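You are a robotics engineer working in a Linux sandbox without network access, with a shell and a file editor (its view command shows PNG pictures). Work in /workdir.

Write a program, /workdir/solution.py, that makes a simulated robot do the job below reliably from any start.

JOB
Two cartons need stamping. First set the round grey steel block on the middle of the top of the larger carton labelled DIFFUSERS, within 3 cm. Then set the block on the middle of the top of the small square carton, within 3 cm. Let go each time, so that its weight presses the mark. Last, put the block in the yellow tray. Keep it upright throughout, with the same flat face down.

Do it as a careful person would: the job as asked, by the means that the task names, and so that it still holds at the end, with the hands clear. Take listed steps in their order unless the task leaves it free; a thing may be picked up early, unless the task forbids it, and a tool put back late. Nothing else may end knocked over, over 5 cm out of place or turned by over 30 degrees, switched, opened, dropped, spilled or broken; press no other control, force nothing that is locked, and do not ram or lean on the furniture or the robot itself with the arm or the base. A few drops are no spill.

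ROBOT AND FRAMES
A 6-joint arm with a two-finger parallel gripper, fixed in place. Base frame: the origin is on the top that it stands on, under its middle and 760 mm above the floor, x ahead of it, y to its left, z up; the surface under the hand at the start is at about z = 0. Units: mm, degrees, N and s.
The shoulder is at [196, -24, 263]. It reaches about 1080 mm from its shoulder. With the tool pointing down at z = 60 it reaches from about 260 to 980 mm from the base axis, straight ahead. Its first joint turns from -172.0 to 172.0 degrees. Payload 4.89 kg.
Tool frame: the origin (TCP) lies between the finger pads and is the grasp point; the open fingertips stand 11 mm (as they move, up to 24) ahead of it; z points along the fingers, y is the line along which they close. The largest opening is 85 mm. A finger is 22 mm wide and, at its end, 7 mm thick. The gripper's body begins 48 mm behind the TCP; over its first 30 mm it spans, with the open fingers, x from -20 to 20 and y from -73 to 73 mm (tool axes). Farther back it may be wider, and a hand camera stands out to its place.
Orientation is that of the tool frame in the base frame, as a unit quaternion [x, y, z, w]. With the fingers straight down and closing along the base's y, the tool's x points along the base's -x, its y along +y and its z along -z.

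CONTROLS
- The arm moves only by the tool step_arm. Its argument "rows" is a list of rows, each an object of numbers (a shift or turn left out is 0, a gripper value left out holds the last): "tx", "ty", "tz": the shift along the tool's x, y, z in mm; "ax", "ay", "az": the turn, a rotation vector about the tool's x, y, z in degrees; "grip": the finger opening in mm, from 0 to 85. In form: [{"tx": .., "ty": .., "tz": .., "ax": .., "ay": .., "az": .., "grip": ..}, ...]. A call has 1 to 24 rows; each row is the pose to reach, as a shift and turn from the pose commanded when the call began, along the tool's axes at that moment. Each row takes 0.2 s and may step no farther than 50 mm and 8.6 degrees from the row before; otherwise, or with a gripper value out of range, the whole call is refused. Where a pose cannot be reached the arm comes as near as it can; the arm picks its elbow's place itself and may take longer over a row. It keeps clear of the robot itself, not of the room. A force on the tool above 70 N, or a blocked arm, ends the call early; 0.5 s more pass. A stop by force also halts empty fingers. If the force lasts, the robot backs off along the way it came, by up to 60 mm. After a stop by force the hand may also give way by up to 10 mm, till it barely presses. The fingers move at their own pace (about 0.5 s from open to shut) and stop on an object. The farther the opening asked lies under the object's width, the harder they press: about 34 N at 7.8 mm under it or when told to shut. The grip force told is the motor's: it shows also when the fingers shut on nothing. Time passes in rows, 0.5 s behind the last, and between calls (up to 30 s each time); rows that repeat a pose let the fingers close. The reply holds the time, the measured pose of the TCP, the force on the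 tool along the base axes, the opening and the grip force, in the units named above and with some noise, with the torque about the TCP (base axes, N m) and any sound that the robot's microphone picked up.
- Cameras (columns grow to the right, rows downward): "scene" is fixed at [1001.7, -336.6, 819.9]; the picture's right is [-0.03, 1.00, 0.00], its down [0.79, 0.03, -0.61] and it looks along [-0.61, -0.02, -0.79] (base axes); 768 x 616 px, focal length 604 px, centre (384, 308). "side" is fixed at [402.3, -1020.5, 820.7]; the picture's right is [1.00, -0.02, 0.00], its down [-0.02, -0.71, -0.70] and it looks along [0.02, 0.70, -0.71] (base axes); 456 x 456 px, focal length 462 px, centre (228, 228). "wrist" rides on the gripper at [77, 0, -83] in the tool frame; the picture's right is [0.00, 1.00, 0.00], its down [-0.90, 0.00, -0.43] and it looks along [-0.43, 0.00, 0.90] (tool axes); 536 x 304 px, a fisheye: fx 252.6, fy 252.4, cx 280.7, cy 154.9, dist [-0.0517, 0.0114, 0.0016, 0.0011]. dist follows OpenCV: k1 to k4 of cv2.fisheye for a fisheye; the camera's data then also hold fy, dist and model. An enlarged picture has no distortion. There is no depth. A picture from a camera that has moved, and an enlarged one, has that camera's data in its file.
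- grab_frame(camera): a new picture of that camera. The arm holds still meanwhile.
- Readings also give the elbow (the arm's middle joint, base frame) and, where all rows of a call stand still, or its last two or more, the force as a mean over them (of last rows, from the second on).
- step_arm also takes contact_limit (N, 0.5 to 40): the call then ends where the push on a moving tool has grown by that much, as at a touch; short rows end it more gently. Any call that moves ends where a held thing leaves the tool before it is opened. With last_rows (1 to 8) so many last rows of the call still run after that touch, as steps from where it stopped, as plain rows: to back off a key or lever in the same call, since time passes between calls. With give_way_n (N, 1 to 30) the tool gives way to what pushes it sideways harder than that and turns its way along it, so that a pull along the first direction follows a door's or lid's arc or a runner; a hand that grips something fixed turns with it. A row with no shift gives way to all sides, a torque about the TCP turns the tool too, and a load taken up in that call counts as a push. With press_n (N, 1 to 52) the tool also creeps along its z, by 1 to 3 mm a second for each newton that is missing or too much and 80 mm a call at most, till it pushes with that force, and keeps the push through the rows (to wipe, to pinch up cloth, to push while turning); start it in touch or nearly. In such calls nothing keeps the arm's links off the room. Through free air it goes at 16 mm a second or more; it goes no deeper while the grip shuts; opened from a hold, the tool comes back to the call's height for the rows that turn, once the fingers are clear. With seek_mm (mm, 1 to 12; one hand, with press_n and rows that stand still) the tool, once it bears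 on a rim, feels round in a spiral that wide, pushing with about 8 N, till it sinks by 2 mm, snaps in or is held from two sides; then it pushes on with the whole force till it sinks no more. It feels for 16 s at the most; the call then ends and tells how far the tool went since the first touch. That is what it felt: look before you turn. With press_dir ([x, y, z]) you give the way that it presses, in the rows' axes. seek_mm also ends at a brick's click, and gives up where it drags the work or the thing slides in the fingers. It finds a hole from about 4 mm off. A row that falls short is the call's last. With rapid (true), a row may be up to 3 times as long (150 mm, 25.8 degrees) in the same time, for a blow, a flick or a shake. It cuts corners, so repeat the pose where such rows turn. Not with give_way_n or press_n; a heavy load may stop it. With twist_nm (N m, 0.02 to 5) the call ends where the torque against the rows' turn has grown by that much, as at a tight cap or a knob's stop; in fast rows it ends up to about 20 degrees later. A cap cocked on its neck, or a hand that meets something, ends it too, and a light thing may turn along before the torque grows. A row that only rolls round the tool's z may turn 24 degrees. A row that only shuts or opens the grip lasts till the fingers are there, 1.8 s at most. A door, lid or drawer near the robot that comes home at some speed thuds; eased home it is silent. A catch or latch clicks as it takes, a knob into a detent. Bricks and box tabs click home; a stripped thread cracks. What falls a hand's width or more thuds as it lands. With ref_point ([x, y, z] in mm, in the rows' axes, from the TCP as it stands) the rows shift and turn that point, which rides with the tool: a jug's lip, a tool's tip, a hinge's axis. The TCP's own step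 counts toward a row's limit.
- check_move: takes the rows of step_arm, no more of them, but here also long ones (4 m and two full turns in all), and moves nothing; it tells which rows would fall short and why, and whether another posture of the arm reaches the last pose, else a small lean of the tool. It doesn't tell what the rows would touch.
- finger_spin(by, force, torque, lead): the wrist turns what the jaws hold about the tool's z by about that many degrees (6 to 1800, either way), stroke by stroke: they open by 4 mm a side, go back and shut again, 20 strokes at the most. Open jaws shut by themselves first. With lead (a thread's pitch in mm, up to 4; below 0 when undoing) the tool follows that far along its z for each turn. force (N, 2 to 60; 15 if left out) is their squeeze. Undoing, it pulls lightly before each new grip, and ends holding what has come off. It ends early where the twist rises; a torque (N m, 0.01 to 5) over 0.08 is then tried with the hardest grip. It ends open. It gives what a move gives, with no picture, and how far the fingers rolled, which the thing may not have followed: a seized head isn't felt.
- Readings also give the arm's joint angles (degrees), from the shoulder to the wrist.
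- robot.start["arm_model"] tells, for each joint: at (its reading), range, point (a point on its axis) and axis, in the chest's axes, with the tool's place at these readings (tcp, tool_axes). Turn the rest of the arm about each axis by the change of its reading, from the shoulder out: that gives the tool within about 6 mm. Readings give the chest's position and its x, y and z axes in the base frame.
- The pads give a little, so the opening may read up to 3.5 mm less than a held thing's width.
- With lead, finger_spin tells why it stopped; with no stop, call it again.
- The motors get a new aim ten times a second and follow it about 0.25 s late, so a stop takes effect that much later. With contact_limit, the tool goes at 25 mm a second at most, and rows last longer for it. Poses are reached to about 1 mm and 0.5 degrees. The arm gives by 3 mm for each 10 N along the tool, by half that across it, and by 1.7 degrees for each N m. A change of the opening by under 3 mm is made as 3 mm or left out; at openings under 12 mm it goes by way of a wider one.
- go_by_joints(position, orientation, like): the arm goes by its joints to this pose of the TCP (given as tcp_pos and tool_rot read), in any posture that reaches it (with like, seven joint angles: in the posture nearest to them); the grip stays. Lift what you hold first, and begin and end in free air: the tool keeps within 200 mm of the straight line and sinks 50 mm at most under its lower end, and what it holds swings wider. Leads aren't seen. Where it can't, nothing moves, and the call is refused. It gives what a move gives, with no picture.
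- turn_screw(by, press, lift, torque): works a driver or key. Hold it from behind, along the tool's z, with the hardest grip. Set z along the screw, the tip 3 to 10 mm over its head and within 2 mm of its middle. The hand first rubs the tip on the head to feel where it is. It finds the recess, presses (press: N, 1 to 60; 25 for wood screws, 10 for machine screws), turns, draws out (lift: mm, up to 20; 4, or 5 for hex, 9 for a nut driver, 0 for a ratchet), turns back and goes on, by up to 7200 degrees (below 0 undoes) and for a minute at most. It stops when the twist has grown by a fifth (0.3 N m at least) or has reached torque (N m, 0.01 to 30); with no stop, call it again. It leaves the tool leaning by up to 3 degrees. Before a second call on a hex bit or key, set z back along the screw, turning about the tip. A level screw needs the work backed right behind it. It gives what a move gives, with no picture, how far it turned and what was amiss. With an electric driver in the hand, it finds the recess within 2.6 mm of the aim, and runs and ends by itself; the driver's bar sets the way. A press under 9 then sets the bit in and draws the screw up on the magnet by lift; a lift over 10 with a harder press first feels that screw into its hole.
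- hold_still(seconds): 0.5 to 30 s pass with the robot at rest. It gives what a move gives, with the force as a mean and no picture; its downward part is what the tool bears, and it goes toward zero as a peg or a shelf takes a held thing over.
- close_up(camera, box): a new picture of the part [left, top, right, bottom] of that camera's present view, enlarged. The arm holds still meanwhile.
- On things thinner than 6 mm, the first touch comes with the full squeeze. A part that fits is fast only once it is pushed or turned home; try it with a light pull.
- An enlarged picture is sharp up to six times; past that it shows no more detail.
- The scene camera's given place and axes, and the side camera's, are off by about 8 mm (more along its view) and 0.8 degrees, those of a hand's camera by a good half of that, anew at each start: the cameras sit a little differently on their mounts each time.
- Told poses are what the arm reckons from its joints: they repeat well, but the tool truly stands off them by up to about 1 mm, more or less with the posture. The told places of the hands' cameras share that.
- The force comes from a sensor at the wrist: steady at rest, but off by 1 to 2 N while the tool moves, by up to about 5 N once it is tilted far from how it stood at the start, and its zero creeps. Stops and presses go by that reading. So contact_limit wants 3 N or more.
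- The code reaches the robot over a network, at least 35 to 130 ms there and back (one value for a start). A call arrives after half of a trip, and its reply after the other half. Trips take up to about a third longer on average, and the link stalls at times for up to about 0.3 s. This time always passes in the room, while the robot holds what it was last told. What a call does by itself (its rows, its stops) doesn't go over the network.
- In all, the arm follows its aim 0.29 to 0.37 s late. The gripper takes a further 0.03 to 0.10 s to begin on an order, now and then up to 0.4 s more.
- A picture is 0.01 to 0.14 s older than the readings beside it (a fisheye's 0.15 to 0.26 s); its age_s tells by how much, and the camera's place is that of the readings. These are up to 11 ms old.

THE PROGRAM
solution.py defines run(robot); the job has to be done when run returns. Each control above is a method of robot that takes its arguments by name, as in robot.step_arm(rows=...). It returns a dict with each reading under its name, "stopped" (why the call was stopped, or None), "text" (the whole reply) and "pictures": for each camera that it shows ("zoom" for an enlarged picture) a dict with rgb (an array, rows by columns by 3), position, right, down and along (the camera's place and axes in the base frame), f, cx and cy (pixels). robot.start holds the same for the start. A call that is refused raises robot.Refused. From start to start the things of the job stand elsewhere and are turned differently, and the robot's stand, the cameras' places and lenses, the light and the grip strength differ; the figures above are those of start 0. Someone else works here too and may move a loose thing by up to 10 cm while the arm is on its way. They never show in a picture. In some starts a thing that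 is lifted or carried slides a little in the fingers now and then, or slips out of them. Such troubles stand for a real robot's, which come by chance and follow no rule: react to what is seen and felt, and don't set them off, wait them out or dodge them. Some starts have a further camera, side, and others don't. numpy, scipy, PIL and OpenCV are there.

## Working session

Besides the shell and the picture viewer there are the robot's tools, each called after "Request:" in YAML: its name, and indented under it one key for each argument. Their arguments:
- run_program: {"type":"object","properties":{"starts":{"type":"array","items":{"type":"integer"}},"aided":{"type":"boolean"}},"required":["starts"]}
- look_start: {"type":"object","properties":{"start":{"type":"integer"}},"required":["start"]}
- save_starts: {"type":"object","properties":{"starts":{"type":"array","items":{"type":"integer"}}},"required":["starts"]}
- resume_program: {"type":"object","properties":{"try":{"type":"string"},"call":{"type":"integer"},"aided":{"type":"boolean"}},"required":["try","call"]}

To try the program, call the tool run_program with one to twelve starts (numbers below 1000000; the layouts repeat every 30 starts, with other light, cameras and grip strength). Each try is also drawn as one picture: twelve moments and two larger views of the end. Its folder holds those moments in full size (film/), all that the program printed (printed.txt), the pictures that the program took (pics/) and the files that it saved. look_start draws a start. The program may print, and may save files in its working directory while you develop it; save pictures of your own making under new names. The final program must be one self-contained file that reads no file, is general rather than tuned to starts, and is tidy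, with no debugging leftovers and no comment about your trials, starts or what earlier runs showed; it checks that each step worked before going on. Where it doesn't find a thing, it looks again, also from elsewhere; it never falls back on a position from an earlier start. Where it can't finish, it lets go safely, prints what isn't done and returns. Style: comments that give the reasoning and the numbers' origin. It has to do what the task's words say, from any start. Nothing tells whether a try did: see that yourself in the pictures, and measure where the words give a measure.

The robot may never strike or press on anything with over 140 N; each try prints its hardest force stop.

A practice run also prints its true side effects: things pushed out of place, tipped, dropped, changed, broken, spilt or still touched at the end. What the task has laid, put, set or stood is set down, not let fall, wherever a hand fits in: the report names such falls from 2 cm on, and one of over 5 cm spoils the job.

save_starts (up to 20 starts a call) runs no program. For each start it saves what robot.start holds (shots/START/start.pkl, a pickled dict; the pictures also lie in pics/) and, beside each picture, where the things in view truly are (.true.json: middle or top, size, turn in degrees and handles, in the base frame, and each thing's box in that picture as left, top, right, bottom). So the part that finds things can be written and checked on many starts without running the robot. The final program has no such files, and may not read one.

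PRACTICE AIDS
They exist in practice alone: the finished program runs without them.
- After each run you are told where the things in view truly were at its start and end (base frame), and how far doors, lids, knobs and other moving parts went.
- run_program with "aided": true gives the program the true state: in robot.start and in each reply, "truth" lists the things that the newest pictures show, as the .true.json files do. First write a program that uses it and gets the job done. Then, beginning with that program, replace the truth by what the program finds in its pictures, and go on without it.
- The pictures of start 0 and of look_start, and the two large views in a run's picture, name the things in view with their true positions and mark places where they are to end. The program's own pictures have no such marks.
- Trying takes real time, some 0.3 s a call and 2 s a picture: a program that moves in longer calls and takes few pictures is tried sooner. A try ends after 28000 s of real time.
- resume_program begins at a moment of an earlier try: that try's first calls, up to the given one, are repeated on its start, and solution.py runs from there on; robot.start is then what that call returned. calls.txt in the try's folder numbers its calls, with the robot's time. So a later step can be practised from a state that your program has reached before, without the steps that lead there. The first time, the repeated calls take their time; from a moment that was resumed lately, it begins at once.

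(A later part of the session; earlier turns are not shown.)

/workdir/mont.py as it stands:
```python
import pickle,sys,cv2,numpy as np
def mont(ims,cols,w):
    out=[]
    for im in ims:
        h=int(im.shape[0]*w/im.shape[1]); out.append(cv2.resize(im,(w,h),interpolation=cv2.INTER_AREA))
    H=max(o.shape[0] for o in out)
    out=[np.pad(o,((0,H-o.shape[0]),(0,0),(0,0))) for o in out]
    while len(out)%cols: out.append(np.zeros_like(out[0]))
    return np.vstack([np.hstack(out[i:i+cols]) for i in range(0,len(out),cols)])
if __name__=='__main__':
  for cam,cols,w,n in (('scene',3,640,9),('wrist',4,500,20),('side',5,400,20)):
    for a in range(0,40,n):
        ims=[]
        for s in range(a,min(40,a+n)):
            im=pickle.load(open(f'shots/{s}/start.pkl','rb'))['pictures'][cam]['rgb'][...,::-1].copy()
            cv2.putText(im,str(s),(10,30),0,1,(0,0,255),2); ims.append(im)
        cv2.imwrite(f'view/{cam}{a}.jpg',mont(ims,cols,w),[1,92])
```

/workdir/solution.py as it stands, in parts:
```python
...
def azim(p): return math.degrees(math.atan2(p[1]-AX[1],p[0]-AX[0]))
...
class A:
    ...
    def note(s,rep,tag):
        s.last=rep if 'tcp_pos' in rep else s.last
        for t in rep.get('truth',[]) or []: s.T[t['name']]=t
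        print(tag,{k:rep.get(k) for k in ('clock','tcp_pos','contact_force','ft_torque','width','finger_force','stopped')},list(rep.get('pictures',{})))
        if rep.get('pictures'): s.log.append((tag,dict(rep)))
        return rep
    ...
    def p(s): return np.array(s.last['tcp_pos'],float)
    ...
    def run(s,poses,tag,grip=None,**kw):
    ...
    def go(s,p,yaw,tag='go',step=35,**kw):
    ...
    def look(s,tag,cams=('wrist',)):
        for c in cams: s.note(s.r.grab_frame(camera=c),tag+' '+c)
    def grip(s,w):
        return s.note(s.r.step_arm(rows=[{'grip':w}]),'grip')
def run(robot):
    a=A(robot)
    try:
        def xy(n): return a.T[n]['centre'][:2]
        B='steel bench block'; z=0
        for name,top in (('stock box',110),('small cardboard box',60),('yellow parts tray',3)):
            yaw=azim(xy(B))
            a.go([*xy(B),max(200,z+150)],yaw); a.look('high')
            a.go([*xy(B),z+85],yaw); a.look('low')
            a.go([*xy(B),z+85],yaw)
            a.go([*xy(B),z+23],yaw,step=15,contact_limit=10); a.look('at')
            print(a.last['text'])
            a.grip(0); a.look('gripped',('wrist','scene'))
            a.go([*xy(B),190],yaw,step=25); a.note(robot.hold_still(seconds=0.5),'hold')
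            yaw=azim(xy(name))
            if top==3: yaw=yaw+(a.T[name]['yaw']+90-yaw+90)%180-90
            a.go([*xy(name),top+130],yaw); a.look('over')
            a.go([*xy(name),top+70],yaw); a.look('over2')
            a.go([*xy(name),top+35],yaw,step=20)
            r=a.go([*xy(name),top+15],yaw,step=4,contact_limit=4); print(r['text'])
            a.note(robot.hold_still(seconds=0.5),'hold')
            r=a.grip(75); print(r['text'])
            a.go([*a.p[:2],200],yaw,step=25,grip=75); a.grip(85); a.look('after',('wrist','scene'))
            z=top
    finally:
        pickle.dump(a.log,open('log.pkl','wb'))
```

```bash
cd /workdir; ls runs/003_start0 runs/003_start0/pics | head -40; grep -E '^(go|grip|hold) ' runs/003_start0/printed.txt | sed -e "s/'//g" -e 's/contact_force/F/;s/ft_torque/T/;s/finger_force/ff/;s/tcp_pos/p/' | cut -c1-170 | head -36; head -5 runs/003_start0/calls.txt | cut -c1-200
```

```text
runs/003_start0:
calls.txt
film
film.png
log.pkl
pics
printed.txt
solution.py

runs/003_start0/pics:
000_scene.json
000_scene.png
000_side.json
000_side.png
000_wrist.json
000_wrist.png
002_wrist.json
002_wrist.png
005_wrist.json
005_wrist.png
008_wrist.json
008_wrist.png
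011_wrist.json
011_wrist.png
012_scene.json
012_scene.png
017_wrist.json
017_wrist.png
019_wrist.json
019_wrist.png
027_wrist.json
027_wrist.png
028_scene.json
028_scene.png
030_wrist.json
030_wrist.png
032_wrist.json
032_wrist.png
036_wrist.json
036_wrist.png
go {clock: 3.8, p: [521.8, -303.6, 200.0], F: [0.4, -0.3, 0.2], T: [0.06, 0.04, -0.01], width: 85.1, ff: 0.0, stopped: None} []
go {clock: 5.4, p: [523.1, -304.3, 85.4], F: [0.2, -0.2, 0.2], T: [0.03, 0.02, 0.01], width: 85.1, ff: 0.1, stopped: None} []
go {clock: 6.6, p: [493.3, -342.6, 85.0], F: [0.5, -0.3, 0.0], T: [0.04, 0.07, 0.0], width: 85.1, ff: 0.0, stopped: None} []
go {clock: 10.0, p: [482.3, -360.5, 22.5], F: [0.4, -0.4, 0.6], T: [0.07, 0.06, 0.01], width: 85.1, ff: 0.0, stopped: None} []
grip {clock: 12.0, p: [482.2, -360.5, 22.8], F: [1.0, -0.8, 0.2], T: [0.11, 0.01, 0.0], width: 56.3, ff: 33.3, stopped: None} []
go {clock: 14.4, p: [481.7, -359.7, 190.3], F: [0.4, 0.0, -4.5], T: [-0.01, 0.05, 0.0], width: 56.3, ff: 33.9, stopped: None} []
hold {clock: 15.5, p: [481.7, -359.7, 190.0], F: [0.5, -0.2, -4.4], T: [0.02, 0.07, 0.0], width: 56.3, ff: 33.7, stopped: None} []
go {clock: 17.8, p: [325.0, -565.6, 238.1], F: [0.3, 0.0, -4.4], T: [-0.03, 0.05, 0.01], width: 56.3, ff: 33.4, stopped: None} []
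go {clock: 19.0, p: [325.8, -565.8, 180.6], F: [0.4, 0.0, -3.8], T: [-0.01, 0.04, 0.01], width: 56.3, ff: 33.3, stopped: None} []
go {clock: 20.3, p: [325.8, -565.6, 145.0], F: [0.1, -0.2, -3.8], T: [0.02, 0.01, 0.0], width: 56.3, ff: 33.9, stopped: None} []
go {clock: 22.1, p: [326.1, -566.2, 132.5], F: [0.2, -0.5, -1.7], T: [0.01, -0.01, 0.0], width: 56.3, ff: 33.4, stopped: "stopped in row 6: the force on the tool changed 
hold {clock: 23.2, p: [326.1, -566.2, 132.5], F: [0.4, -0.1, -2.7], T: [-0.01, 0.01, 0.01], width: 56.3, ff: 34.4, stopped: None} []
grip {clock: 24.3, p: [326.1, -566.2, 132.5], F: [-0.1, -0.1, 0.2], T: [0.02, -0.03, 0.01], width: 74.9, ff: 0.0, stopped: None} []
go {clock: 25.7, p: [326.1, -565.9, 200.3], F: [0.1, -0.2, -0.1], T: [0.04, -0.01, 0.0], width: 74.9, ff: 0.0, stopped: None} []
grip {clock: 26.8, p: [326.1, -565.9, 200.3], F: [-0.3, -0.3, -0.4], T: [0.04, -0.06, 0.01], width: 84.8, ff: 0.1, stopped: None} []
go {clock: 28.2, p: [326.0, -565.4, 259.9], F: [0.3, -0.1, -0.2], T: [0.02, 0.04, 0.0], width: 84.8, ff: 0.1, stopped: None} []
go {clock: 29.4, p: [326.4, -564.2, 194.6], F: [0.4, 0.0, 0.1], T: [0.01, 0.03, 0.01], width: 84.8, ff: 0.0, stopped: None} []
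go {clock: 30.4, p: [325.0, -565.8, 195.7], F: [0.1, -0.1, -0.3], T: [0.02, -0.01, 0.01], width: 84.8, ff: 0.1, stopped: None} []
go {clock: 33.7, p: [326.4, -565.5, 132.6], F: [0.2, -0.1, -0.6], T: [0.02, 0.01, 0.01], width: 84.8, ff: 0.0, stopped: None} []
grip {clock: 35.6, p: [326.3, -565.2, 133.2], F: [0.1, 0.6, 2.8], T: [0.09, 0.06, 0.01], width: 56.3, ff: 34.0, stopped: None} []
go {clock: 37.1, p: [326.2, -564.9, 189.1], F: [0.4, -0.4, -4.7], T: [0.04, 0.05, 0.0], width: 56.3, ff: 33.6, stopped: None} []
hold {clock: 38.2, p: [326.2, -564.9, 189.1], F: [0.4, -0.2, -4.7], T: [0.01, 0.06, -0.01], width: 56.3, ff: 34.1, stopped: None} []
go {clock: 41.3, p: [667.6, -444.6, 191.8], F: [0.1, -0.4, -4.4], T: [0.04, -0.02, 0.0], width: 56.3, ff: 33.5, stopped: None} []
go {clock: 42.6, p: [667.0, -443.0, 130.2], F: [0.5, -0.1, -4.0], T: [0.0, 0.06, 0.02], width: 56.3, ff: 33.7, stopped: None} []
go {clock: 43.8, p: [667.2, -443.2, 94.6], F: [0.1, -0.3, -3.9], T: [0.04, 0.01, 0.0], width: 56.3, ff: 33.0, stopped: None} []
go {clock: 45.4, p: [667.1, -443.2, 83.6], F: [0.5, 0.0, -2.0], T: [-0.07, 0.03, 0.0], width: 56.3, ff: 33.4, stopped: "stopped in row 5: the force on the tool changed by
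hold {clock: 46.5, p: [667.1, -443.2, 83.7], F: [0.2, -0.3, -2.5], T: [-0.01, 0.02, 0.0], width: 56.3, ff: 33.9, stopped: None} []
grip {clock: 47.6, p: [667.1, -443.2, 83.7], F: [0.0, -0.5, -0.1], T: [0.06, 0.0, 0.0], width: 74.9, ff: 0.0, stopped: None} []
go {clock: 49.4, p: [667.1, -442.6, 200.3], F: [0.5, 0.0, -0.2], T: [-0.01, 0.05, -0.01], width: 74.9, ff: 0.1, stopped: None} []
grip {clock: 50.5, p: [667.0, -442.7, 200.1], F: [0.2, -0.3, -0.6], T: [0.04, 0.02, -0.02], width: 85.1, ff: 0.1, stopped: None} []
go {clock: 51.6, p: [665.9, -442.9, 209.8], F: [0.1, -0.2, -0.3], T: [0.03, 0.02, 0.0], width: 85.1, ff: 0.0, stopped: None} []
go {clock: 52.9, p: [666.4, -443.2, 145.5], F: [0.5, -0.4, -0.2], T: [0.06, 0.06, 0.01], width: 85.1, ff: 0.0, stopped: None} []
go {clock: 53.9, p: [666.4, -442.9, 144.5], F: [0.6, -0.3, -0.1], T: [0.04, 0.07, 0.02], width: 85.1, ff: 0.0, stopped: None} []
go {clock: 57.1, p: [665.5, -442.7, 83.6], F: [0.2, -0.5, -0.1], T: [0.06, 0.02, 0.01], width: 85.1, ff: 0.0, stopped: None} []
grip {clock: 59.0, p: [665.5, -442.8, 84.1], F: [-0.2, 2.0, 3.0], T: [0.05, 0.06, 0.01], width: 56.3, ff: 34.4, stopped: None} []
go {clock: 60.9, p: [665.9, -443.0, 188.9], F: [0.5, -0.5, -4.8], T: [0.06, 0.05, -0.01], width: 56.3, ff: 33.4, stopped: None} []
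1 3.8 s step_arm
2 3.8 s grab_frame
3 5.4 s step_arm
4 5.5 s grab_frame
5 6.6 s step_arm
```

View /workdir/runs/003_start0/film.png

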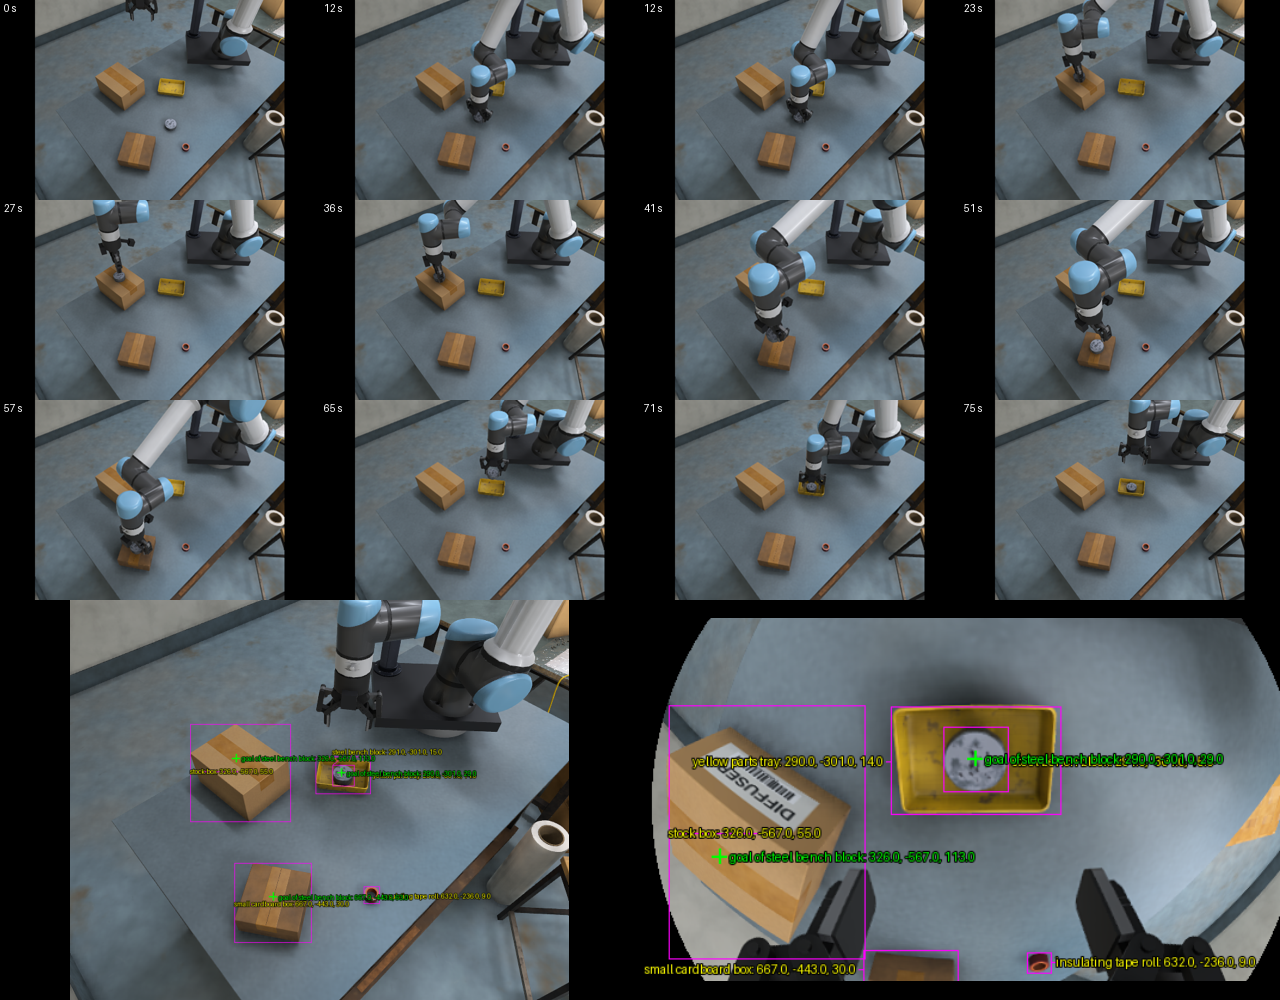

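```bash
cd /workdir; cat > showlog.py <<'E'
import pickle,sys,cv2,numpy as np
from mont import mont
L=pickle.load(open(sys.argv[1]+'/log.pkl','rb'))
ims=[]
for tag,r in L:
    if 'wrist' in r['pictures']:
        im=r['pictures']['wrist']['rgb'][...,::-1].copy(); cv2.putText(im,tag,(10,20),0,.6,(0,0,255),1); ims.append(im)
cv2.imwrite('view/a.jpg',mont(ims[:16],4,480),[1,90])
print(L[1][1].keys(), L[1][1]['text'], L[1][1]['truth'])
E
python3 showlog.py runs/003_start0
```

```text
dict_keys(['stopped', 'text', 'taken', 'truth', 'pictures']) taken [{'name': 'steel bench block', 'centre': [522.0, -304.0, 11.0], 'size': [57.0, 57.0, 22.0], 'yaw': 78.0, 'tilt': 0, 'foot_top_z': [0.0, 22.0]}, {'name': 'stock box', 'centre': [326.0, -566.0, 55.0], 'size': [200.0, 150.0, 110.0], 'yaw': -129.0, 'tilt': 0, 'foot_top_z': [0.0, 110.0]}, {'name': 'small cardboard box', 'centre': [667.0, -443.0, 30.0], 'size': [130.0, 130.0, 60.0], 'yaw': -8.0, 'tilt': 0, 'foot_top_z': [0.0, 60.0]}, {'name': 'yellow parts tray', 'centre': [290.0, -301.0, 14.0], 'size': [140.0, 100.0, 28.0], 'yaw': 84.0, 'tilt': 0, 'foot_top_z': [0.0, 28.0]}, {'name': 'insulating tape roll', 'centre': [632.0, -236.0, 9.0], 'size': [33.0, 33.0, 17.0], 'yaw': 135.0, 'tilt': 0, 'foot_top_z': [0.0, 17.0]}]
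```

View /workdir/view/a.jpg

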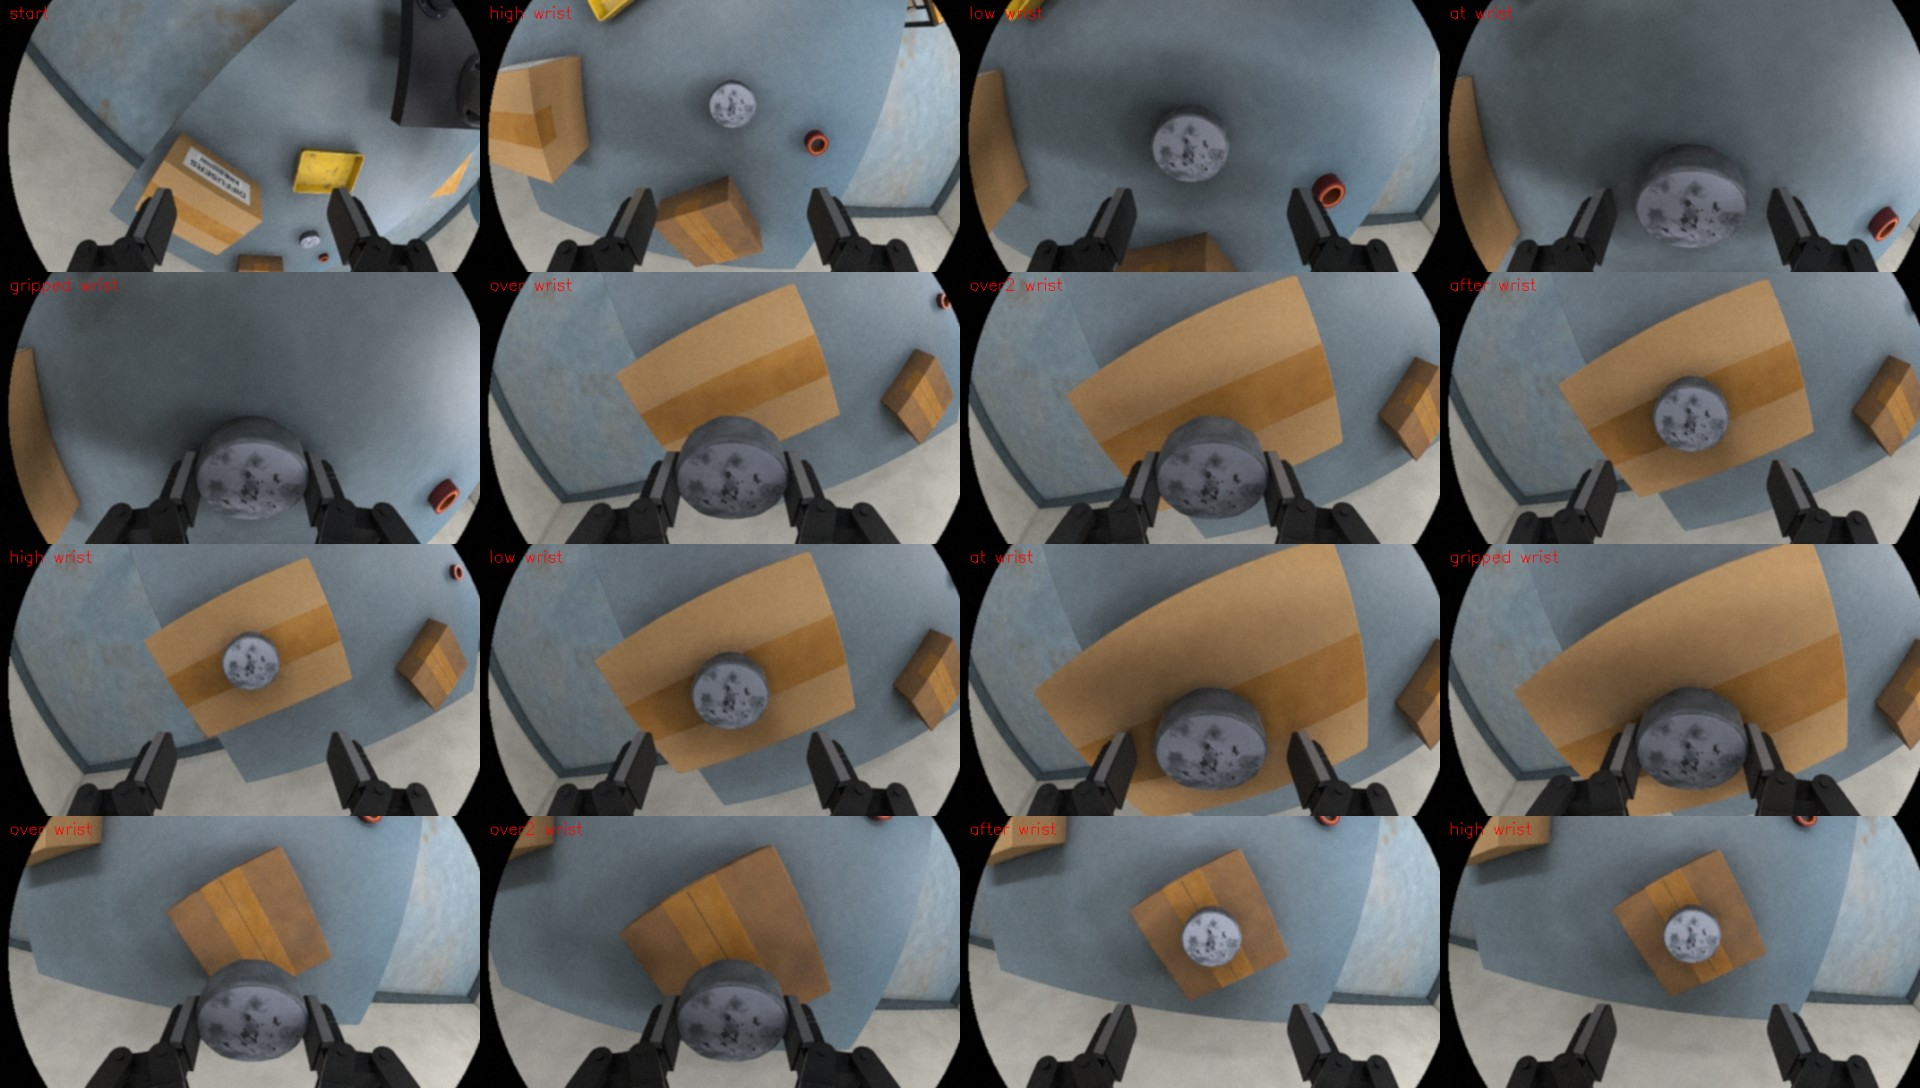

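```bash
cd /workdir; python3 - <<'E'
s=open('solution.py').read()
s=s.replace("        print(tag,{k:rep.get(k) for k in ('clock','tcp_pos','contact_force','ft_torque','width','finger_force','stopped')},list(rep.get('pictures',{})))",
"        print(tag,*[rep.get(k) for k in ('clock','tcp_pos','contact_force','width','finger_force','stopped') if k in rep],{t['name'][:5]:(t['centre'],t['tilt']) for t in rep.get('truth',[]) or []},file=open('trace.txt','a'))")
s=s.replace("s.log.append((tag,dict(rep)))","s.log.append((tag,dict(rep,state={k:v for k,v in s.last.items() if k!='pictures'})))")
s=s[:s.index('def run(robot):')]+'''def run(robot):
    a=A(robot)
    try:
        def xy(n): return a.T[n]['centre'][:2]
        B='steel bench block'
        todo=[('stock box',110),('small cardboard box',60),('yellow parts tray',4)]
        for attempt in range(5):
            if not todo: break
            name,top=todo[0]
            z=a.T[B]['foot_top_z'][0]
            az=azim(xy(B))
            def clear(y):
                c=np.array(xy(B)); u=np.array([math.cos(math.radians(y)),math.sin(math.radians(y))]); v=np.array([-u[1],u[0]]); m=60
                for n,t in a.T.items():
                    if n==B or z>10: continue
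                    for q,h in ((c+45*v,0),(c-45*v,0),(c+65*v,40),(c-65*v,40),(c-85*u,70)):
                        if t['size'][2]<h: continue
                        w=math.radians(t['yaw']); d=q-t['centre'][:2]; l=np.abs([d@[math.cos(w),math.sin(w)],d@[-math.sin(w),math.cos(w)]])-np.array(t['size'][:2])/2
                        m=min(m,np.hypot(*np.maximum(l,0)))
                return m-0.05*abs(y-az)
            yaw=max(az+np.arange(-120,121,15),key=clear)
            a.go([*a.p[:2],max(a.p[2],220)],a.yaw,grip=85)
            a.go([*xy(B),z+220],yaw); a.look('high',('wrist','scene') if attempt==0 else ('wrist',))
            a.go([*xy(B),z+130],yaw); a.look('mid')
            a.go([*xy(B),z+70],yaw); a.look('low')
            a.note(robot.hold_still(seconds=1),'hold'); a.look('low')
            a.go([*xy(B),z+70],yaw)
            a.go([*xy(B),z+24],yaw,step=15,contact_limit=10); a.look('at')
            a.grip(0)
            a.go([*a.p[:2],190],yaw,step=25); a.note(robot.hold_still(seconds=0.5),'hold')
            yaw=azim(xy(name))
            if top==4: yaw=yaw+(a.T[name]['yaw']+90-yaw+90)%180-90
            if a.last['width']>50:
                a.go([*xy(name),190],yaw); a.look('over',('wrist','scene'))
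            if a.last['width']>50:
                a.go([*xy(name),top+70],yaw); a.look('over2')
                a.go([*xy(name),top+45],yaw,step=20); a.look('over3')
            if a.last['width']<50:
                print('lost'); a.grip(85); a.go([*a.p[:2],260],a.yaw); a.look('lost',('wrist','scene','side')); continue
            a.go([*xy(name),top+45],yaw,step=20)
            r=a.go([*xy(name),top+15],yaw,step=4,contact_limit=5)
            r=a.grip(75)
            a.go([*a.p[:2],top+140],yaw,step=25,grip=75); a.grip(85); a.look('after',('wrist','scene'))
            todo.pop(0)
    finally:
        pickle.dump(a.log,open('log.pkl','wb'))
'''
open('solution.py','w').write(s)
E
```

```text
(no output)
```

Request:
run_program:
  starts: [1,4,6,7,11,12,15,19,21,23,25,26]
  aided: true

```text
start 1: the program ran to its end; ended at 107 s after 111 calls; force stops 0; side effects: none; picture: runs/004_start1/film.png
truly, at the start (base frame, mm): steel bench block middle [354.0, -117.0, 11.0], turned 170.0 degrees; stock box middle [339.0, -652.0, 55.0], turned 39.0 degrees; small cardboard box middle [646.0, -392.0, 30.0], turned -159.0 degrees; yellow parts tray middle [453.0, -305.0, 14.0], turned -69.0 degrees
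truly, at the end (base frame, mm): steel bench block middle [453.0, -305.0, 15.0], turned -150.0 degrees; stock box middle [340.0, -652.0, 55.0], turned 39.0 degrees; small cardboard box middle [646.0, -392.0, 30.0], turned -159.0 degrees; yellow parts tray middle [454.0, -305.0, 14.0], turned -69.0 degrees; insulating tape roll middle [598.0, -202.0, 9.0], turned 135.0 degrees
lost

start 4: the program ran to its end; ended at 83 s after 88 calls; force stops 0; side effects: none; picture: runs/004_start4/film.png
truly, at the start (base frame, mm): steel bench block middle [431.0, -452.0, 11.0], turned 148.0 degrees; stock box middle [376.0, -694.0, 55.0], turned 141.0 degrees; small cardboard box middle [636.0, -271.0, 30.0], turned 171.0 degrees; yellow parts tray middle [171.0, -488.0, 14.0], turned -122.0 degrees
truly, at the end (base frame, mm): steel bench block middle [170.0, -488.0, 15.0], turned 167.0 degrees; stock box middle [376.0, -694.0, 55.0], turned 141.0 degrees; small cardboard box middle [636.0, -271.0, 30.0], turned 171.0 degrees; yellow parts tray middle [171.0, -488.0, 14.0], turned -122.0 degrees; insulating tape roll middle [487.0, -206.0, 9.0], turned 135.0 degrees

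start 6: the program ran to its end; ended at 87 s after 101 calls; force stops 0; side effects: none; picture: runs/004_start6/film.png
truly, at the start (base frame, mm): steel bench block middle [226.0, -247.0, 11.0], turned 53.0 degrees; stock box middle [496.0, -606.0, 55.0], turned -29.0 degrees; small cardboard box middle [687.0, -326.0, 30.0], turned 67.0 degrees; yellow parts tray middle [304.0, -383.0, 14.0], turned 36.0 degrees; insulating tape roll middle [484.0, -209.0, 9.0], turned 135.0 degrees
truly, at the end (base frame, mm): steel bench block middle [171.0, -248.0, 11.0], turned 49.0 degrees; stock box middle [496.0, -606.0, 55.0], turned -29.0 degrees; small cardboard box middle [687.0, -326.0, 30.0], turned 67.0 degrees; yellow parts tray middle [304.0, -383.0, 14.0], turned 36.0 degrees; insulating tape roll middle [484.0, -209.0, 9.0], turned 135.0 degrees
lost
lost
lost
lost
lost

start 7: the program ran to its end; ended at 85 s after 89 calls; force stops 0; side effects: none; picture: runs/004_start7/film.png
truly, at the start (base frame, mm): steel bench block middle [370.0, -89.0, 11.0], turned -43.0 degrees; stock box middle [744.0, -299.0, 55.0], turned -21.0 degrees; small cardboard box middle [753.0, 71.0, 30.0], turned 67.0 degrees; yellow parts tray middle [135.0, -283.0, 14.0], turned -162.0 degrees; insulating tape roll middle [371.0, 80.0, 9.0], turned -180.0 degrees
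truly, at the end (base frame, mm): steel bench block middle [135.0, -283.0, 15.0], turned -99.0 degrees; stock box middle [744.0, -299.0, 55.0], turned -21.0 degrees; small cardboard box middle [753.0, 71.0, 30.0], turned 67.0 degrees; yellow parts tray middle [135.0, -283.0, 14.0], turned -162.0 degrees

start 11: the program ran to its end; ended at 94 s after 88 calls; force stops 0; side effects: none; picture: runs/004_start11/film.png
truly, at the start (base frame, mm): steel bench block middle [60.0, 357.0, 11.0], turned -46.0 degrees; stock box middle [395.0, 491.0, 55.0], turned 139.0 degrees; small cardboard box middle [294.0, 817.0, 30.0], turned -64.0 degrees; yellow parts tray middle [90.0, 540.0, 14.0], turned 74.0 degrees; insulating tape roll middle [42.0, 651.0, 9.0], turned -135.0 degrees
truly, at the end (base frame, mm): steel bench block middle [90.0, 540.0, 15.0], turned 28.0 degrees; stock box middle [395.0, 491.0, 55.0], turned 139.0 degrees; small cardboard box middle [294.0, 817.0, 30.0], turned -64.0 degrees; yellow parts tray middle [90.0, 539.0, 14.0], turned 73.0 degrees; insulating tape roll middle [42.0, 651.0, 9.0], turned -135.0 degrees

start 12: the program ran to its end; ended at 122 s after 128 calls; force stops 0; side effects: none; picture: runs/004_start12/film.png
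truly, at the start (base frame, mm): steel bench block middle [564.0, -540.0, 11.0], turned -163.0 degrees; stock box middle [380.0, -750.0, 55.0], turned -29.0 degrees; small cardboard box middle [663.0, -450.0, 30.0], turned 47.0 degrees; yellow parts tray middle [188.0, -479.0, 14.0], turned -35.0 degrees
truly, at the end (base frame, mm): steel bench block middle [187.0, -479.0, 15.0], turned 82.0 degrees; stock box middle [380.0, -750.0, 55.0], turned -29.0 degrees; small cardboard box middle [663.0, -450.0, 30.0], turned 47.0 degrees; yellow parts tray middle [188.0, -479.0, 14.0], turned -35.0 degrees
lost
lost

start 15: the program ran to its end; ended at 89 s after 88 calls; force stops 0; side effects: none; picture: runs/004_start15/film.png
truly, at the start (base frame, mm): steel bench block middle [-8.0, 384.0, 11.0], turned -49.0 degrees; stock box middle [551.0, 510.0, 55.0], turned 142.0 degrees; small cardboard box middle [387.0, 719.0, 30.0], turned 61.0 degrees; yellow parts tray middle [278.0, 431.0, 14.0], turned 0.0 degrees
truly, at the end (base frame, mm): steel bench block middle [278.0, 431.0, 15.0], turned -62.0 degrees; stock box middle [551.0, 510.0, 55.0], turned 142.0 degrees; small cardboard box middle [387.0, 719.0, 30.0], turned 60.0 degrees; yellow parts tray middle [278.0, 431.0, 14.0], turned 0.0 degrees; insulating tape roll middle [45.0, 648.0, 9.0], turned -135.0 degrees

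start 19: the program ran to its end; ended at 80 s after 88 calls; force stops 0; side effects: none; picture: runs/004_start19/film.png
truly, at the start (base frame, mm): steel bench block middle [474.0, -402.0, 11.0], turned -65.0 degrees; stock box middle [506.0, -648.0, 55.0], turned -135.0 degrees; small cardboard box middle [591.0, -468.0, 30.0], turned 46.0 degrees; yellow parts tray middle [348.0, -515.0, 14.0], turned -16.0 degrees
truly, at the end (base frame, mm): steel bench block middle [348.0, -515.0, 15.0], turned -133.0 degrees; stock box middle [506.0, -648.0, 55.0], turned -135.0 degrees; small cardboard box middle [591.0, -468.0, 30.0], turned 46.0 degrees; yellow parts tray middle [348.0, -515.0, 14.0], turned -16.0 degrees; insulating tape roll middle [634.0, -238.0, 9.0], turned 135.0 degrees

start 21: the program ran to its end; ended at 116 s after 119 calls; force stops 0; side effects: none; picture: runs/004_start21/film.png
truly, at the start (base frame, mm): steel bench block middle [225.0, -396.0, 11.0], turned -10.0 degrees; stock box middle [65.0, -800.0, 55.0], turned -171.0 degrees; small cardboard box middle [349.0, -630.0, 30.0], turned -84.0 degrees; yellow parts tray middle [188.0, -256.0, 14.0], turned -92.0 degrees; insulating tape roll middle [413.0, -490.0, 9.0], turned 90.0 degrees
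truly, at the end (base frame, mm): steel bench block middle [349.0, -630.0, 71.0], turned -3.0 degrees; stock box middle [65.0, -800.0, 55.0], turned -171.0 degrees; small cardboard box middle [349.0, -630.0, 30.0], turned -84.0 degrees; yellow parts tray middle [188.0, -256.0, 14.0], turned -92.0 degrees; insulating tape roll middle [413.0, -490.0, 9.0], turned 90.0 degrees
lost
lost
lost

start 23: the program ran to its end; ended at 88 s after 88 calls; force stops 0; side effects: none; picture: runs/004_start23/film.png
truly, at the start (base frame, mm): steel bench block middle [216.0, 241.0, 11.0], turned -127.0 degrees; stock box middle [585.0, 369.0, 55.0], turned -124.0 degrees; small cardboard box middle [394.0, 596.0, 30.0], turned -63.0 degrees; yellow parts tray middle [363.0, 7.0, 14.0], turned -127.0 degrees; insulating tape roll middle [85.0, 411.0, 9.0], turned -135.0 degrees
truly, at the end (base frame, mm): steel bench block middle [364.0, 7.0, 15.0], turned 134.0 degrees; stock box middle [585.0, 369.0, 55.0], turned -124.0 degrees; small cardboard box middle [394.0, 596.0, 30.0], turned -63.0 degrees; yellow parts tray middle [364.0, 7.0, 14.0], turned -127.0 degrees

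start 25: the program ran to its end; ended at 82 s after 88 calls; force stops 0; side effects: none; picture: runs/004_start25/film.png
truly, at the start (base frame, mm): steel bench block middle [479.0, -180.0, 11.0], turned -118.0 degrees; stock box middle [404.0, -668.0, 55.0], turned -133.0 degrees; small cardboard box middle [559.0, -491.0, 30.0], turned -137.0 degrees; yellow parts tray middle [371.0, -425.0, 14.0], turned -134.0 degrees; insulating tape roll middle [547.0, -146.0, 9.0], turned 135.0 degrees
truly, at the end (base frame, mm): steel bench block middle [370.0, -425.0, 15.0], turned 178.0 degrees; stock box middle [404.0, -668.0, 55.0], turned -133.0 degrees; small cardboard box middle [559.0, -491.0, 30.0], turned -137.0 degrees; yellow parts tray middle [371.0, -425.0, 14.0], turned -134.0 degrees; insulating tape roll middle [547.0, -146.0, 9.0], turned 135.0 degrees

start 26: the program ran to its end; ended at 90 s after 88 calls; force stops 0; side effects: none; picture: runs/004_start26/film.png
truly, at the start (base frame, mm): steel bench block middle [623.0, -438.0, 11.0], turned 110.0 degrees; stock box middle [515.0, -657.0, 55.0], turned -135.0 degrees; small cardboard box middle [728.0, -304.0, 30.0], turned 140.0 degrees; yellow parts tray middle [479.0, -388.0, 14.0], turned -148.0 degrees; insulating tape roll middle [643.0, -247.0, 9.0], turned 135.0 degrees
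truly, at the end (base frame, mm): steel bench block middle [479.0, -388.0, 15.0], turned 41.0 degrees; stock box middle [503.0, -671.0, 55.0], turned -131.0 degrees; small cardboard box middle [728.0, -304.0, 30.0], turned 141.0 degrees; yellow parts tray middle [479.0, -388.0, 14.0], turned -148.0 degrees; insulating tape roll middle [643.0, -247.0, 9.0], turned 135.0 degrees
```

```bash
cd /workdir; cat > tr.py <<'E'
import sys,re
for l in open(sys.argv[1]).read().split('\n')[int(sys.argv[2]):int(sys.argv[3])]:
    m=re.search(r"'steel': (\(.*?\))",l)
    h=l.split('{')[0]
    if len(h)>30: print(h[:170],m.group(1) if m else '')
E
echo S1; python3 tr.py runs/004_start1/trace.txt 0 200 | grep -n -B6 -A3 -E 'left|leave|slip' | head -30; echo S6;  python3 tr.py runs/004_start6/trace.txt 0 24;  echo S21; python3 tr.py runs/004_start21/trace.txt 0 200 | grep -B3 -A1 -E 'left|leave|slip' | head -30; echo S12; python3 tr.py runs/004_start12/trace.txt 0 200 | grep -B3 -A1 -E 'left|leave|slip' | head -30
```

```text
S1
24-hold 39.3 [339.0, -651.7, 178.6] [0.7, 0.2, -0.2] 84.8 0.0 None  ([339.0, -652.0, 120.0], 0)
25-go 40.3 [338.9, -652.1, 179.6] [0.3, 0.1, -0.9] 84.8 0.0 None  ([339.0, -652.0, 120.0], 0)
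26-go 42.9 [338.9, -652.1, 132.7] [0.5, 0.0, -0.4] 84.8 0.1 None  ([339.0, -652.0, 120.0], 0)
27-grip 45.0 [338.9, -652.0, 133.2] [0.0, 0.8, 2.2] 56.3 27.1 None  ([339.0, -652.0, 121.0], 0)
28-go 46.4 [339.3, -652.1, 189.1] [0.2, -0.2, -4.9] 56.3 26.9 None  ([339.0, -652.0, 177.0], 1)
29-hold 47.4 [339.3, -652.1, 189.1] [0.4, -0.1, -4.9] 56.3 26.7 None  ([339.0, -652.0, 177.0], 1)
30:go 48.8 [434.9, -601.4, 189.7] [-0.2, 0.0, -1.0] 0.0 22.3 stopped in row 4: the held thing left the tool; the commanded pose is now the measured one  ([360.0, -640.0, 120.0], 0)
31-grip 50.5 [434.9, -601.4, 189.6] [0.0, -0.5, -0.8] 85.1 0.0 None  ([360.0, -640.0, 120.0], 0)
32-go 51.8 [434.7, -601.1, 260.6] [0.1, 0.2, -0.7] 85.1 0.0 None  ([360.0, -640.0, 120.0], 0)
33-go 53.0 [434.7, -601.2, 260.4] [0.0, -0.3, -0.6] 85.1 0.0 None  ([360.0, -640.0, 120.0], 0)
S6
start 0.0 [572.8, -78.6, 321.4] [0.0, 0.0, 0.0] 85.1 0.1 None  ([226.0, -247.0, 11.0], 0)
go 0.9 [572.8, -78.6, 321.4] [0.1, 0.1, -0.1] 85.1 0.0 None  ([226.0, -247.0, 11.0], 0)
go 4.7 [225.1, -246.6, 220.5] [0.6, -0.4, -0.4] 85.1 0.1 None  ([226.0, -247.0, 11.0], 0)
go 6.4 [225.8, -247.4, 130.2] [0.0, -0.3, -0.1] 85.1 0.0 None  ([226.0, -247.0, 11.0], 0)
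go 7.7 [226.3, -246.5, 70.2] [-0.6, -0.2, -0.3] 85.1 0.1 None  ([171.0, -248.0, 11.0], 0)
hold 9.5 [226.2, -246.6, 70.2] [-0.6, -0.2, 0.0] 85.1 0.1 None  ([171.0, -248.0, 11.0], 0)
go 10.8 [175.9, -248.8, 69.3] [0.7, -0.5, 0.1] 85.1 0.1 None  ([171.0, -248.0, 11.0], 0)
go 11.8 [175.0, -248.7, 68.1] [0.2, -0.6, -0.1] 85.1 0.1 None  ([171.0, -248.0, 11.0], 0)
grip 13.5 [175.0, -248.6, 68.0] [0.4, -0.6, 0.3] 0.0 23.7 None  ([171.0, -248.0, 11.0], 0)
go 15.2 [175.3, -247.8, 190.4] [-0.2, -0.1, -0.7] 0.0 22.8 None  ([171.0, -248.0, 11.0], 0)
hold 16.4 [175.3, -248.0, 190.3] [-0.2, -0.2, -0.9] 0.0 23.7 None  ([171.0, -248.0, 11.0], 0)
grip 17.9 [175.3, -248.0, 190.2] [-0.4, -0.1, -0.4] 85.1 0.1 None  ([171.0, -248.0, 11.0], 0)
go 19.1 [175.4, -248.7, 259.8] [-0.2, 0.2, -0.3] 85.1 0.0 None  ([171.0, -248.0, 11.0], 0)
go 20.4 [174.8, -249.2, 259.7] [0.3, -0.2, -0.3] 85.1 0.1 None  ([171.0, -248.0, 11.0], 0)
go 21.6 [171.5, -247.3, 219.9] [0.1, -0.4, 0.7] 85.1 0.1 None  ([171.0, -248.0, 11.0], 0)
S21
go 9.3 [224.9, -396.0, 70.5] [0.5, 0.9, 0.1] 85.3 0.1 None  ([225.0, -396.0, 11.0], 0)
go 11.9 [225.0, -396.4, 23.6] [0.5, 0.4, 0.6] 85.3 0.1 None  ([225.0, -396.0, 11.0], 0)
grip 13.9 [225.1, -396.1, 23.8] [0.4, 0.8, -0.2] 56.4 28.3 None  ([225.0, -396.0, 11.0], 0)
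go 15.6 [225.0, -396.1, 135.1] [0.6, 0.8, -0.6] 0.0 21.0 stopped in row 5: the held thing left the tool; the commanded pose is now the measured one  ([224.0, -397.0, 11.0], 0)
hold 16.7 [224.9, -396.2, 134.8] [0.4, 0.6, -0.3] 0.0 22.0 None  ([224.0, -397.0, 11.0], 0)
--
go 28.2 [279.9, -397.1, 69.6] [-0.1, 0.8, -0.3] 85.3 0.0 None  ([280.0, -397.0, 11.0], 0)
go 30.8 [280.3, -397.2, 24.5] [0.4, 0.8, 0.2] 85.3 0.1 None  ([280.0, -397.0, 11.0], 0)
grip 33.0 [280.3, -397.1, 24.8] [-0.6, 1.2, 3.0] 56.1 28.7 None  ([280.0, -397.0, 11.0], 0)
go 34.5 [280.5, -396.4, 122.9] [0.1, 1.0, -0.4] 0.0 23.1 stopped in row 5: the held thing left the tool; the commanded pose is now the measured one  ([280.0, -395.0, 11.0], 0)
hold 35.7 [280.5, -396.5, 122.9] [0.2, 0.7, -0.6] 0.0 22.5 None  ([280.0, -395.0, 11.0], 0)
--
go 47.0 [280.2, -394.8, 69.4] [0.2, 0.8, 0.7] 85.3 0.0 None  ([280.0, -395.0, 11.0], 0)
go 49.6 [280.4, -395.1, 24.3] [0.4, 0.3, 0.5] 85.3 0.1 None  ([280.0, -395.0, 11.0], 0)
grip 51.7 [280.3, -395.2, 24.7] [-0.4, 1.2, 3.2] 56.4 29.1 None  ([280.0, -394.0, 11.0], 0)
go 53.4 [280.1, -395.1, 140.8] [0.6, 0.6, -0.3] 0.0 17.9 stopped in row 6: the held thing left the tool; the commanded pose is now the measured one  ([250.0, -413.0, 11.0], 0)
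hold 54.5 [280.3, -395.3, 140.8] [0.7, 0.6, -0.8] 0.0 18.3 None  ([250.0, -413.0, 11.0], 0)
S12
go 11.1 [520.8, -454.6, 69.4] [0.0, -0.3, 0.2] 85.2 0.1 None  ([521.0, -455.0, 11.0], 0)
go 13.6 [521.2, -455.0, 24.5] [0.0, 0.2, 0.8] 85.2 0.0 None  ([521.0, -455.0, 11.0], 0)
grip 15.6 [521.2, -455.0, 24.9] [-0.3, 0.7, 2.9] 56.4 40.4 None  ([521.0, -455.0, 11.0], 0)
go 17.0 [521.5, -455.4, 128.5] [0.0, 0.0, -0.7] 0.0 33.1 stopped in row 5: the held thing left the tool; the commanded pose is now the measured one  ([521.0, -455.0, 11.0], 0)
hold 18.1 [521.5, -455.5, 128.4] [0.1, -0.2, -0.4] 0.0 32.7 None  ([521.0, -455.0, 11.0], 0)
--
go 84.6 [662.8, -449.9, 130.2] [0.0, 0.4, 0.3] 85.2 0.1 None  ([663.0, -450.0, 71.0], 0)
go 87.1 [663.8, -450.1, 83.0] [0.0, -0.2, 0.6] 85.2 0.1 None  ([663.0, -450.0, 71.0], 0)
grip 89.0 [662.9, -449.6, 84.0] [-0.6, 0.5, 0.7] 56.0 40.8 None  ([662.0, -449.0, 71.0], 0)
go 90.5 [663.7, -450.1, 182.6] [0.2, 0.1, -0.2] 0.0 30.7 stopped in row 5: the held thing left the tool; the commanded pose is now the measured one  ([662.0, -449.0, 71.0], 0)
hold 91.6 [663.7, -450.1, 182.6] [0.2, -0.1, -0.4] 0.0 30.3 None  ([662.0, -449.0, 71.0], 0)
```

```bash
cd /workdir; python3 tr.py runs/004_start21/trace.txt 0 200 | cut -c1-150 | sed -n '10,22p;40,60p'; grep -h -c 'left the tool' runs/004_*/trace.txt; python3 tr.py runs/004_start26/trace.txt 0 30 | cut -c1-150 | sed -n '8,16p'; grep -o "'stock': ([^)]*)" runs/004_start26/trace.txt | uniq -c;  grep -n -m3 "'stock': (\[503" runs/004_start26/trace.txt | cut -c1-100; ls runs/004_start6/pics | head -20
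```

```text
go 15.6 [225.0, -396.1, 135.1] [0.6, 0.8, -0.6] 0.0 21.0 stopped in row 5: the held thing left the tool; the commanded pose is now the measured one  (
hold 16.7 [224.9, -396.2, 134.8] [0.4, 0.6, -0.3] 0.0 22.0 None  ([224.0, -397.0, 11.0], 0)
grip 18.2 [224.9, -396.2, 134.8] [0.6, 0.8, -0.6] 85.3 0.1 None  ([224.0, -397.0, 11.0], 0)
go 19.8 [225.0, -395.7, 260.8] [0.5, 0.4, 0.4] 85.3 0.1 None  ([224.0, -397.0, 11.0], 0)
go 21.2 [225.0, -395.7, 260.5] [0.3, 0.8, -0.4] 85.3 0.1 None  ([224.0, -397.0, 11.0], 0)
go 22.4 [224.4, -397.1, 220.2] [0.6, 0.7, 0.1] 85.3 0.0 None  ([224.0, -397.0, 11.0], 0)
go 23.8 [223.7, -396.8, 129.5] [1.1, 0.5, 0.6] 85.3 0.0 None  ([224.0, -397.0, 11.0], 0)
go 25.1 [223.8, -397.5, 70.1] [0.7, 0.5, 0.6] 85.3 0.1 None  ([268.0, -397.0, 11.0], 0)
hold 26.9 [223.8, -397.2, 70.2] [0.7, 0.3, 0.9] 85.3 0.1 None  ([280.0, -397.0, 11.0], 0)
go 28.2 [279.9, -397.1, 69.6] [-0.1, 0.8, -0.3] 85.3 0.0 None  ([280.0, -397.0, 11.0], 0)
go 30.8 [280.3, -397.2, 24.5] [0.4, 0.8, 0.2] 85.3 0.1 None  ([280.0, -397.0, 11.0], 0)
grip 33.0 [280.3, -397.1, 24.8] [-0.6, 1.2, 3.0] 56.1 28.7 None  ([280.0, -397.0, 11.0], 0)
go 34.5 [280.5, -396.4, 122.9] [0.1, 1.0, -0.4] 0.0 23.1 stopped in row 5: the held thing left the tool; the commanded pose is now the measured one  (
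go 61.6 [249.7, -414.0, 129.9] [-0.2, 0.9, 0.2] 84.7 0.1 None  ([250.0, -413.0, 11.0], 0)
go 62.9 [250.6, -413.1, 70.5] [0.2, 0.8, 0.4] 84.7 0.1 None  ([250.0, -413.0, 11.0], 0)
hold 64.7 [250.5, -413.0, 70.5] [0.5, 0.8, 0.0] 84.7 0.1 None  ([250.0, -413.0, 11.0], 0)
go 65.8 [249.2, -412.5, 70.6] [0.2, 0.4, 0.3] 84.7 0.0 None  ([250.0, -413.0, 11.0], 0)
go 68.4 [250.1, -413.0, 23.2] [0.0, 0.4, 0.4] 84.7 0.0 None  ([250.0, -413.0, 11.0], 0)
grip 70.5 [250.0, -412.9, 23.4] [0.0, 0.4, 0.0] 56.1 28.9 None  ([250.0, -413.0, 11.0], 0)
go 72.7 [250.1, -413.5, 190.2] [0.2, 0.6, -4.7] 56.1 28.3 None  ([250.0, -414.0, 178.0], 0)
hold 73.8 [250.0, -413.6, 190.1] [-0.3, 0.6, -4.7] 56.1 28.9 None  ([250.0, -414.0, 178.0], 0)
go 77.4 [65.4, -800.7, 189.7] [0.2, 0.7, -4.1] 56.1 28.9 None  ([65.0, -801.0, 178.0], 0)
go 78.6 [65.7, -799.5, 179.8] [0.1, 0.9, -3.9] 56.1 29.3 None  ([65.0, -800.0, 168.0], 0)
go 79.9 [64.4, -799.6, 155.4] [0.2, 0.4, -4.2] 56.1 28.2 None  ([64.0, -800.0, 143.0], 0)
go 81.0 [65.5, -800.4, 154.6] [0.0, 0.1, -4.4] 56.1 28.4 None  ([65.0, -800.0, 143.0], 1)
go 83.4 [65.3, -800.3, 133.4] [0.2, 0.8, -3.4] 56.1 28.7 stopped in row 8: the force on the tool changed by as much as was asked; the commanded pose n
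grip 84.5 [65.4, -800.3, 133.3] [0.3, 0.6, -0.3] 75.5 0.0 None  ([65.0, -800.0, 120.0], 0)
go 86.3 [65.4, -800.6, 249.8] [0.1, 1.0, -0.4] 75.5 0.0 None  ([65.0, -800.0, 120.0], 0)
grip 87.5 [65.4, -800.6, 249.4] [0.4, 0.1, -0.3] 85.3 0.1 None  ([65.0, -800.0, 120.0], 0)
go 88.7 [65.4, -800.3, 249.2] [0.7, 0.4, -0.3] 85.3 0.0 None  ([65.0, -800.0, 120.0], 0)
go 90.1 [65.3, -800.7, 329.5] [0.2, 0.5, -0.1] 85.3 0.2 None  ([65.0, -800.0, 120.0], 0)
go 91.6 [64.9, -799.5, 239.6] [-0.1, 0.8, 0.2] 85.3 0.1 None  ([65.0, -800.0, 120.0], 0)
go 92.8 [64.9, -799.7, 178.5] [0.1, 0.6, 0.1] 85.3 0.1 None  ([65.0, -800.0, 120.0], 0)
hold 94.6 [64.9, -799.7, 178.8] [0.2, 0.5, 0.2] 85.3 0.0 None  ([65.0, -800.0, 120.0], 0)
1
0
2
0
0
3
0
0
0
0
0
0
go 12.7 [538.5, -490.9, 24.0] [-0.2, 0.3, 0.9] 85.1 0.0 None  ([539.0, -491.0, 11.0], 0)
grip 14.9 [538.6, -490.5, 24.4] [0.0, 1.0, 3.1] 56.3 27.5 None  ([539.0, -491.0, 11.0], 0)
go 17.1 [538.8, -490.6, 189.0] [0.7, 0.1, -3.9] 56.3 27.9 None  ([539.0, -491.0, 176.0], 0)
hold 18.3 [538.9, -490.7, 189.1] [0.6, 0.2, -3.9] 56.3 27.8 None  ([539.0, -491.0, 176.0], 0)
go 20.9 [502.0, -671.2, 190.6] [0.1, 0.1, -3.2] 56.3 27.4 None  ([502.0, -672.0, 177.0], 0)
go 22.1 [501.7, -671.2, 179.8] [0.1, -0.1, -4.1] 56.3 28.0 None  ([501.0, -672.0, 167.0], 0)
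go 23.5 [501.8, -671.0, 155.3] [0.2, 0.6, -4.1] 56.3 27.3 None  ([502.0, -672.0, 142.0], 0)
go 24.6 [501.8, -671.0, 155.0] [0.0, 0.9, -3.4] 56.3 28.0 None  ([502.0, -672.0, 142.0], 0)
go 27.1 [502.5, -671.3, 133.9] [-1.0, 0.1, 0.1] 56.3 28.1 stopped in row 8: the force on the tool changed by as much as was asked; the commanded pose 
     11 'stock': ([515.0, -657.0, 55.0], 0)
      1 'stock': ([503.0, -670.0, 55.0], 0)
     13 'stock': ([502.0, -671.0, 55.0], 0)
     64 'stock': ([503.0, -671.0, 55.0], 0)
12:go 10.1 [539.1, -490.7, 70.7] [1.2, 1.2, 0.6] 85.1 0.1 None {'steel': ([539.0, -491.0, 11.0], 0),
26:go 27.1 [502.5, -671.3, 133.9] [-1.0, 0.1, 0.1] 56.3 28.1 stopped in row 8: the force on the tool
27:grip 28.2 [502.6, -671.2, 133.3] [-1.2, 0.0, 0.1] 75.2 0.1 None {'steel': ([502.0, -672.0, 120.0]
000_scene.json
000_scene.png
000_side.json
000_side.png
000_wrist.json
000_wrist.png
003_wrist.json
003_wrist.png
004_scene.json
004_scene.png
006_wrist.json
006_wrist.png
008_wrist.json
008_wrist.png
010_wrist.json
010_wrist.png
014_wrist.json
014_wrist.png
021_wrist.json
021_wrist.png
```

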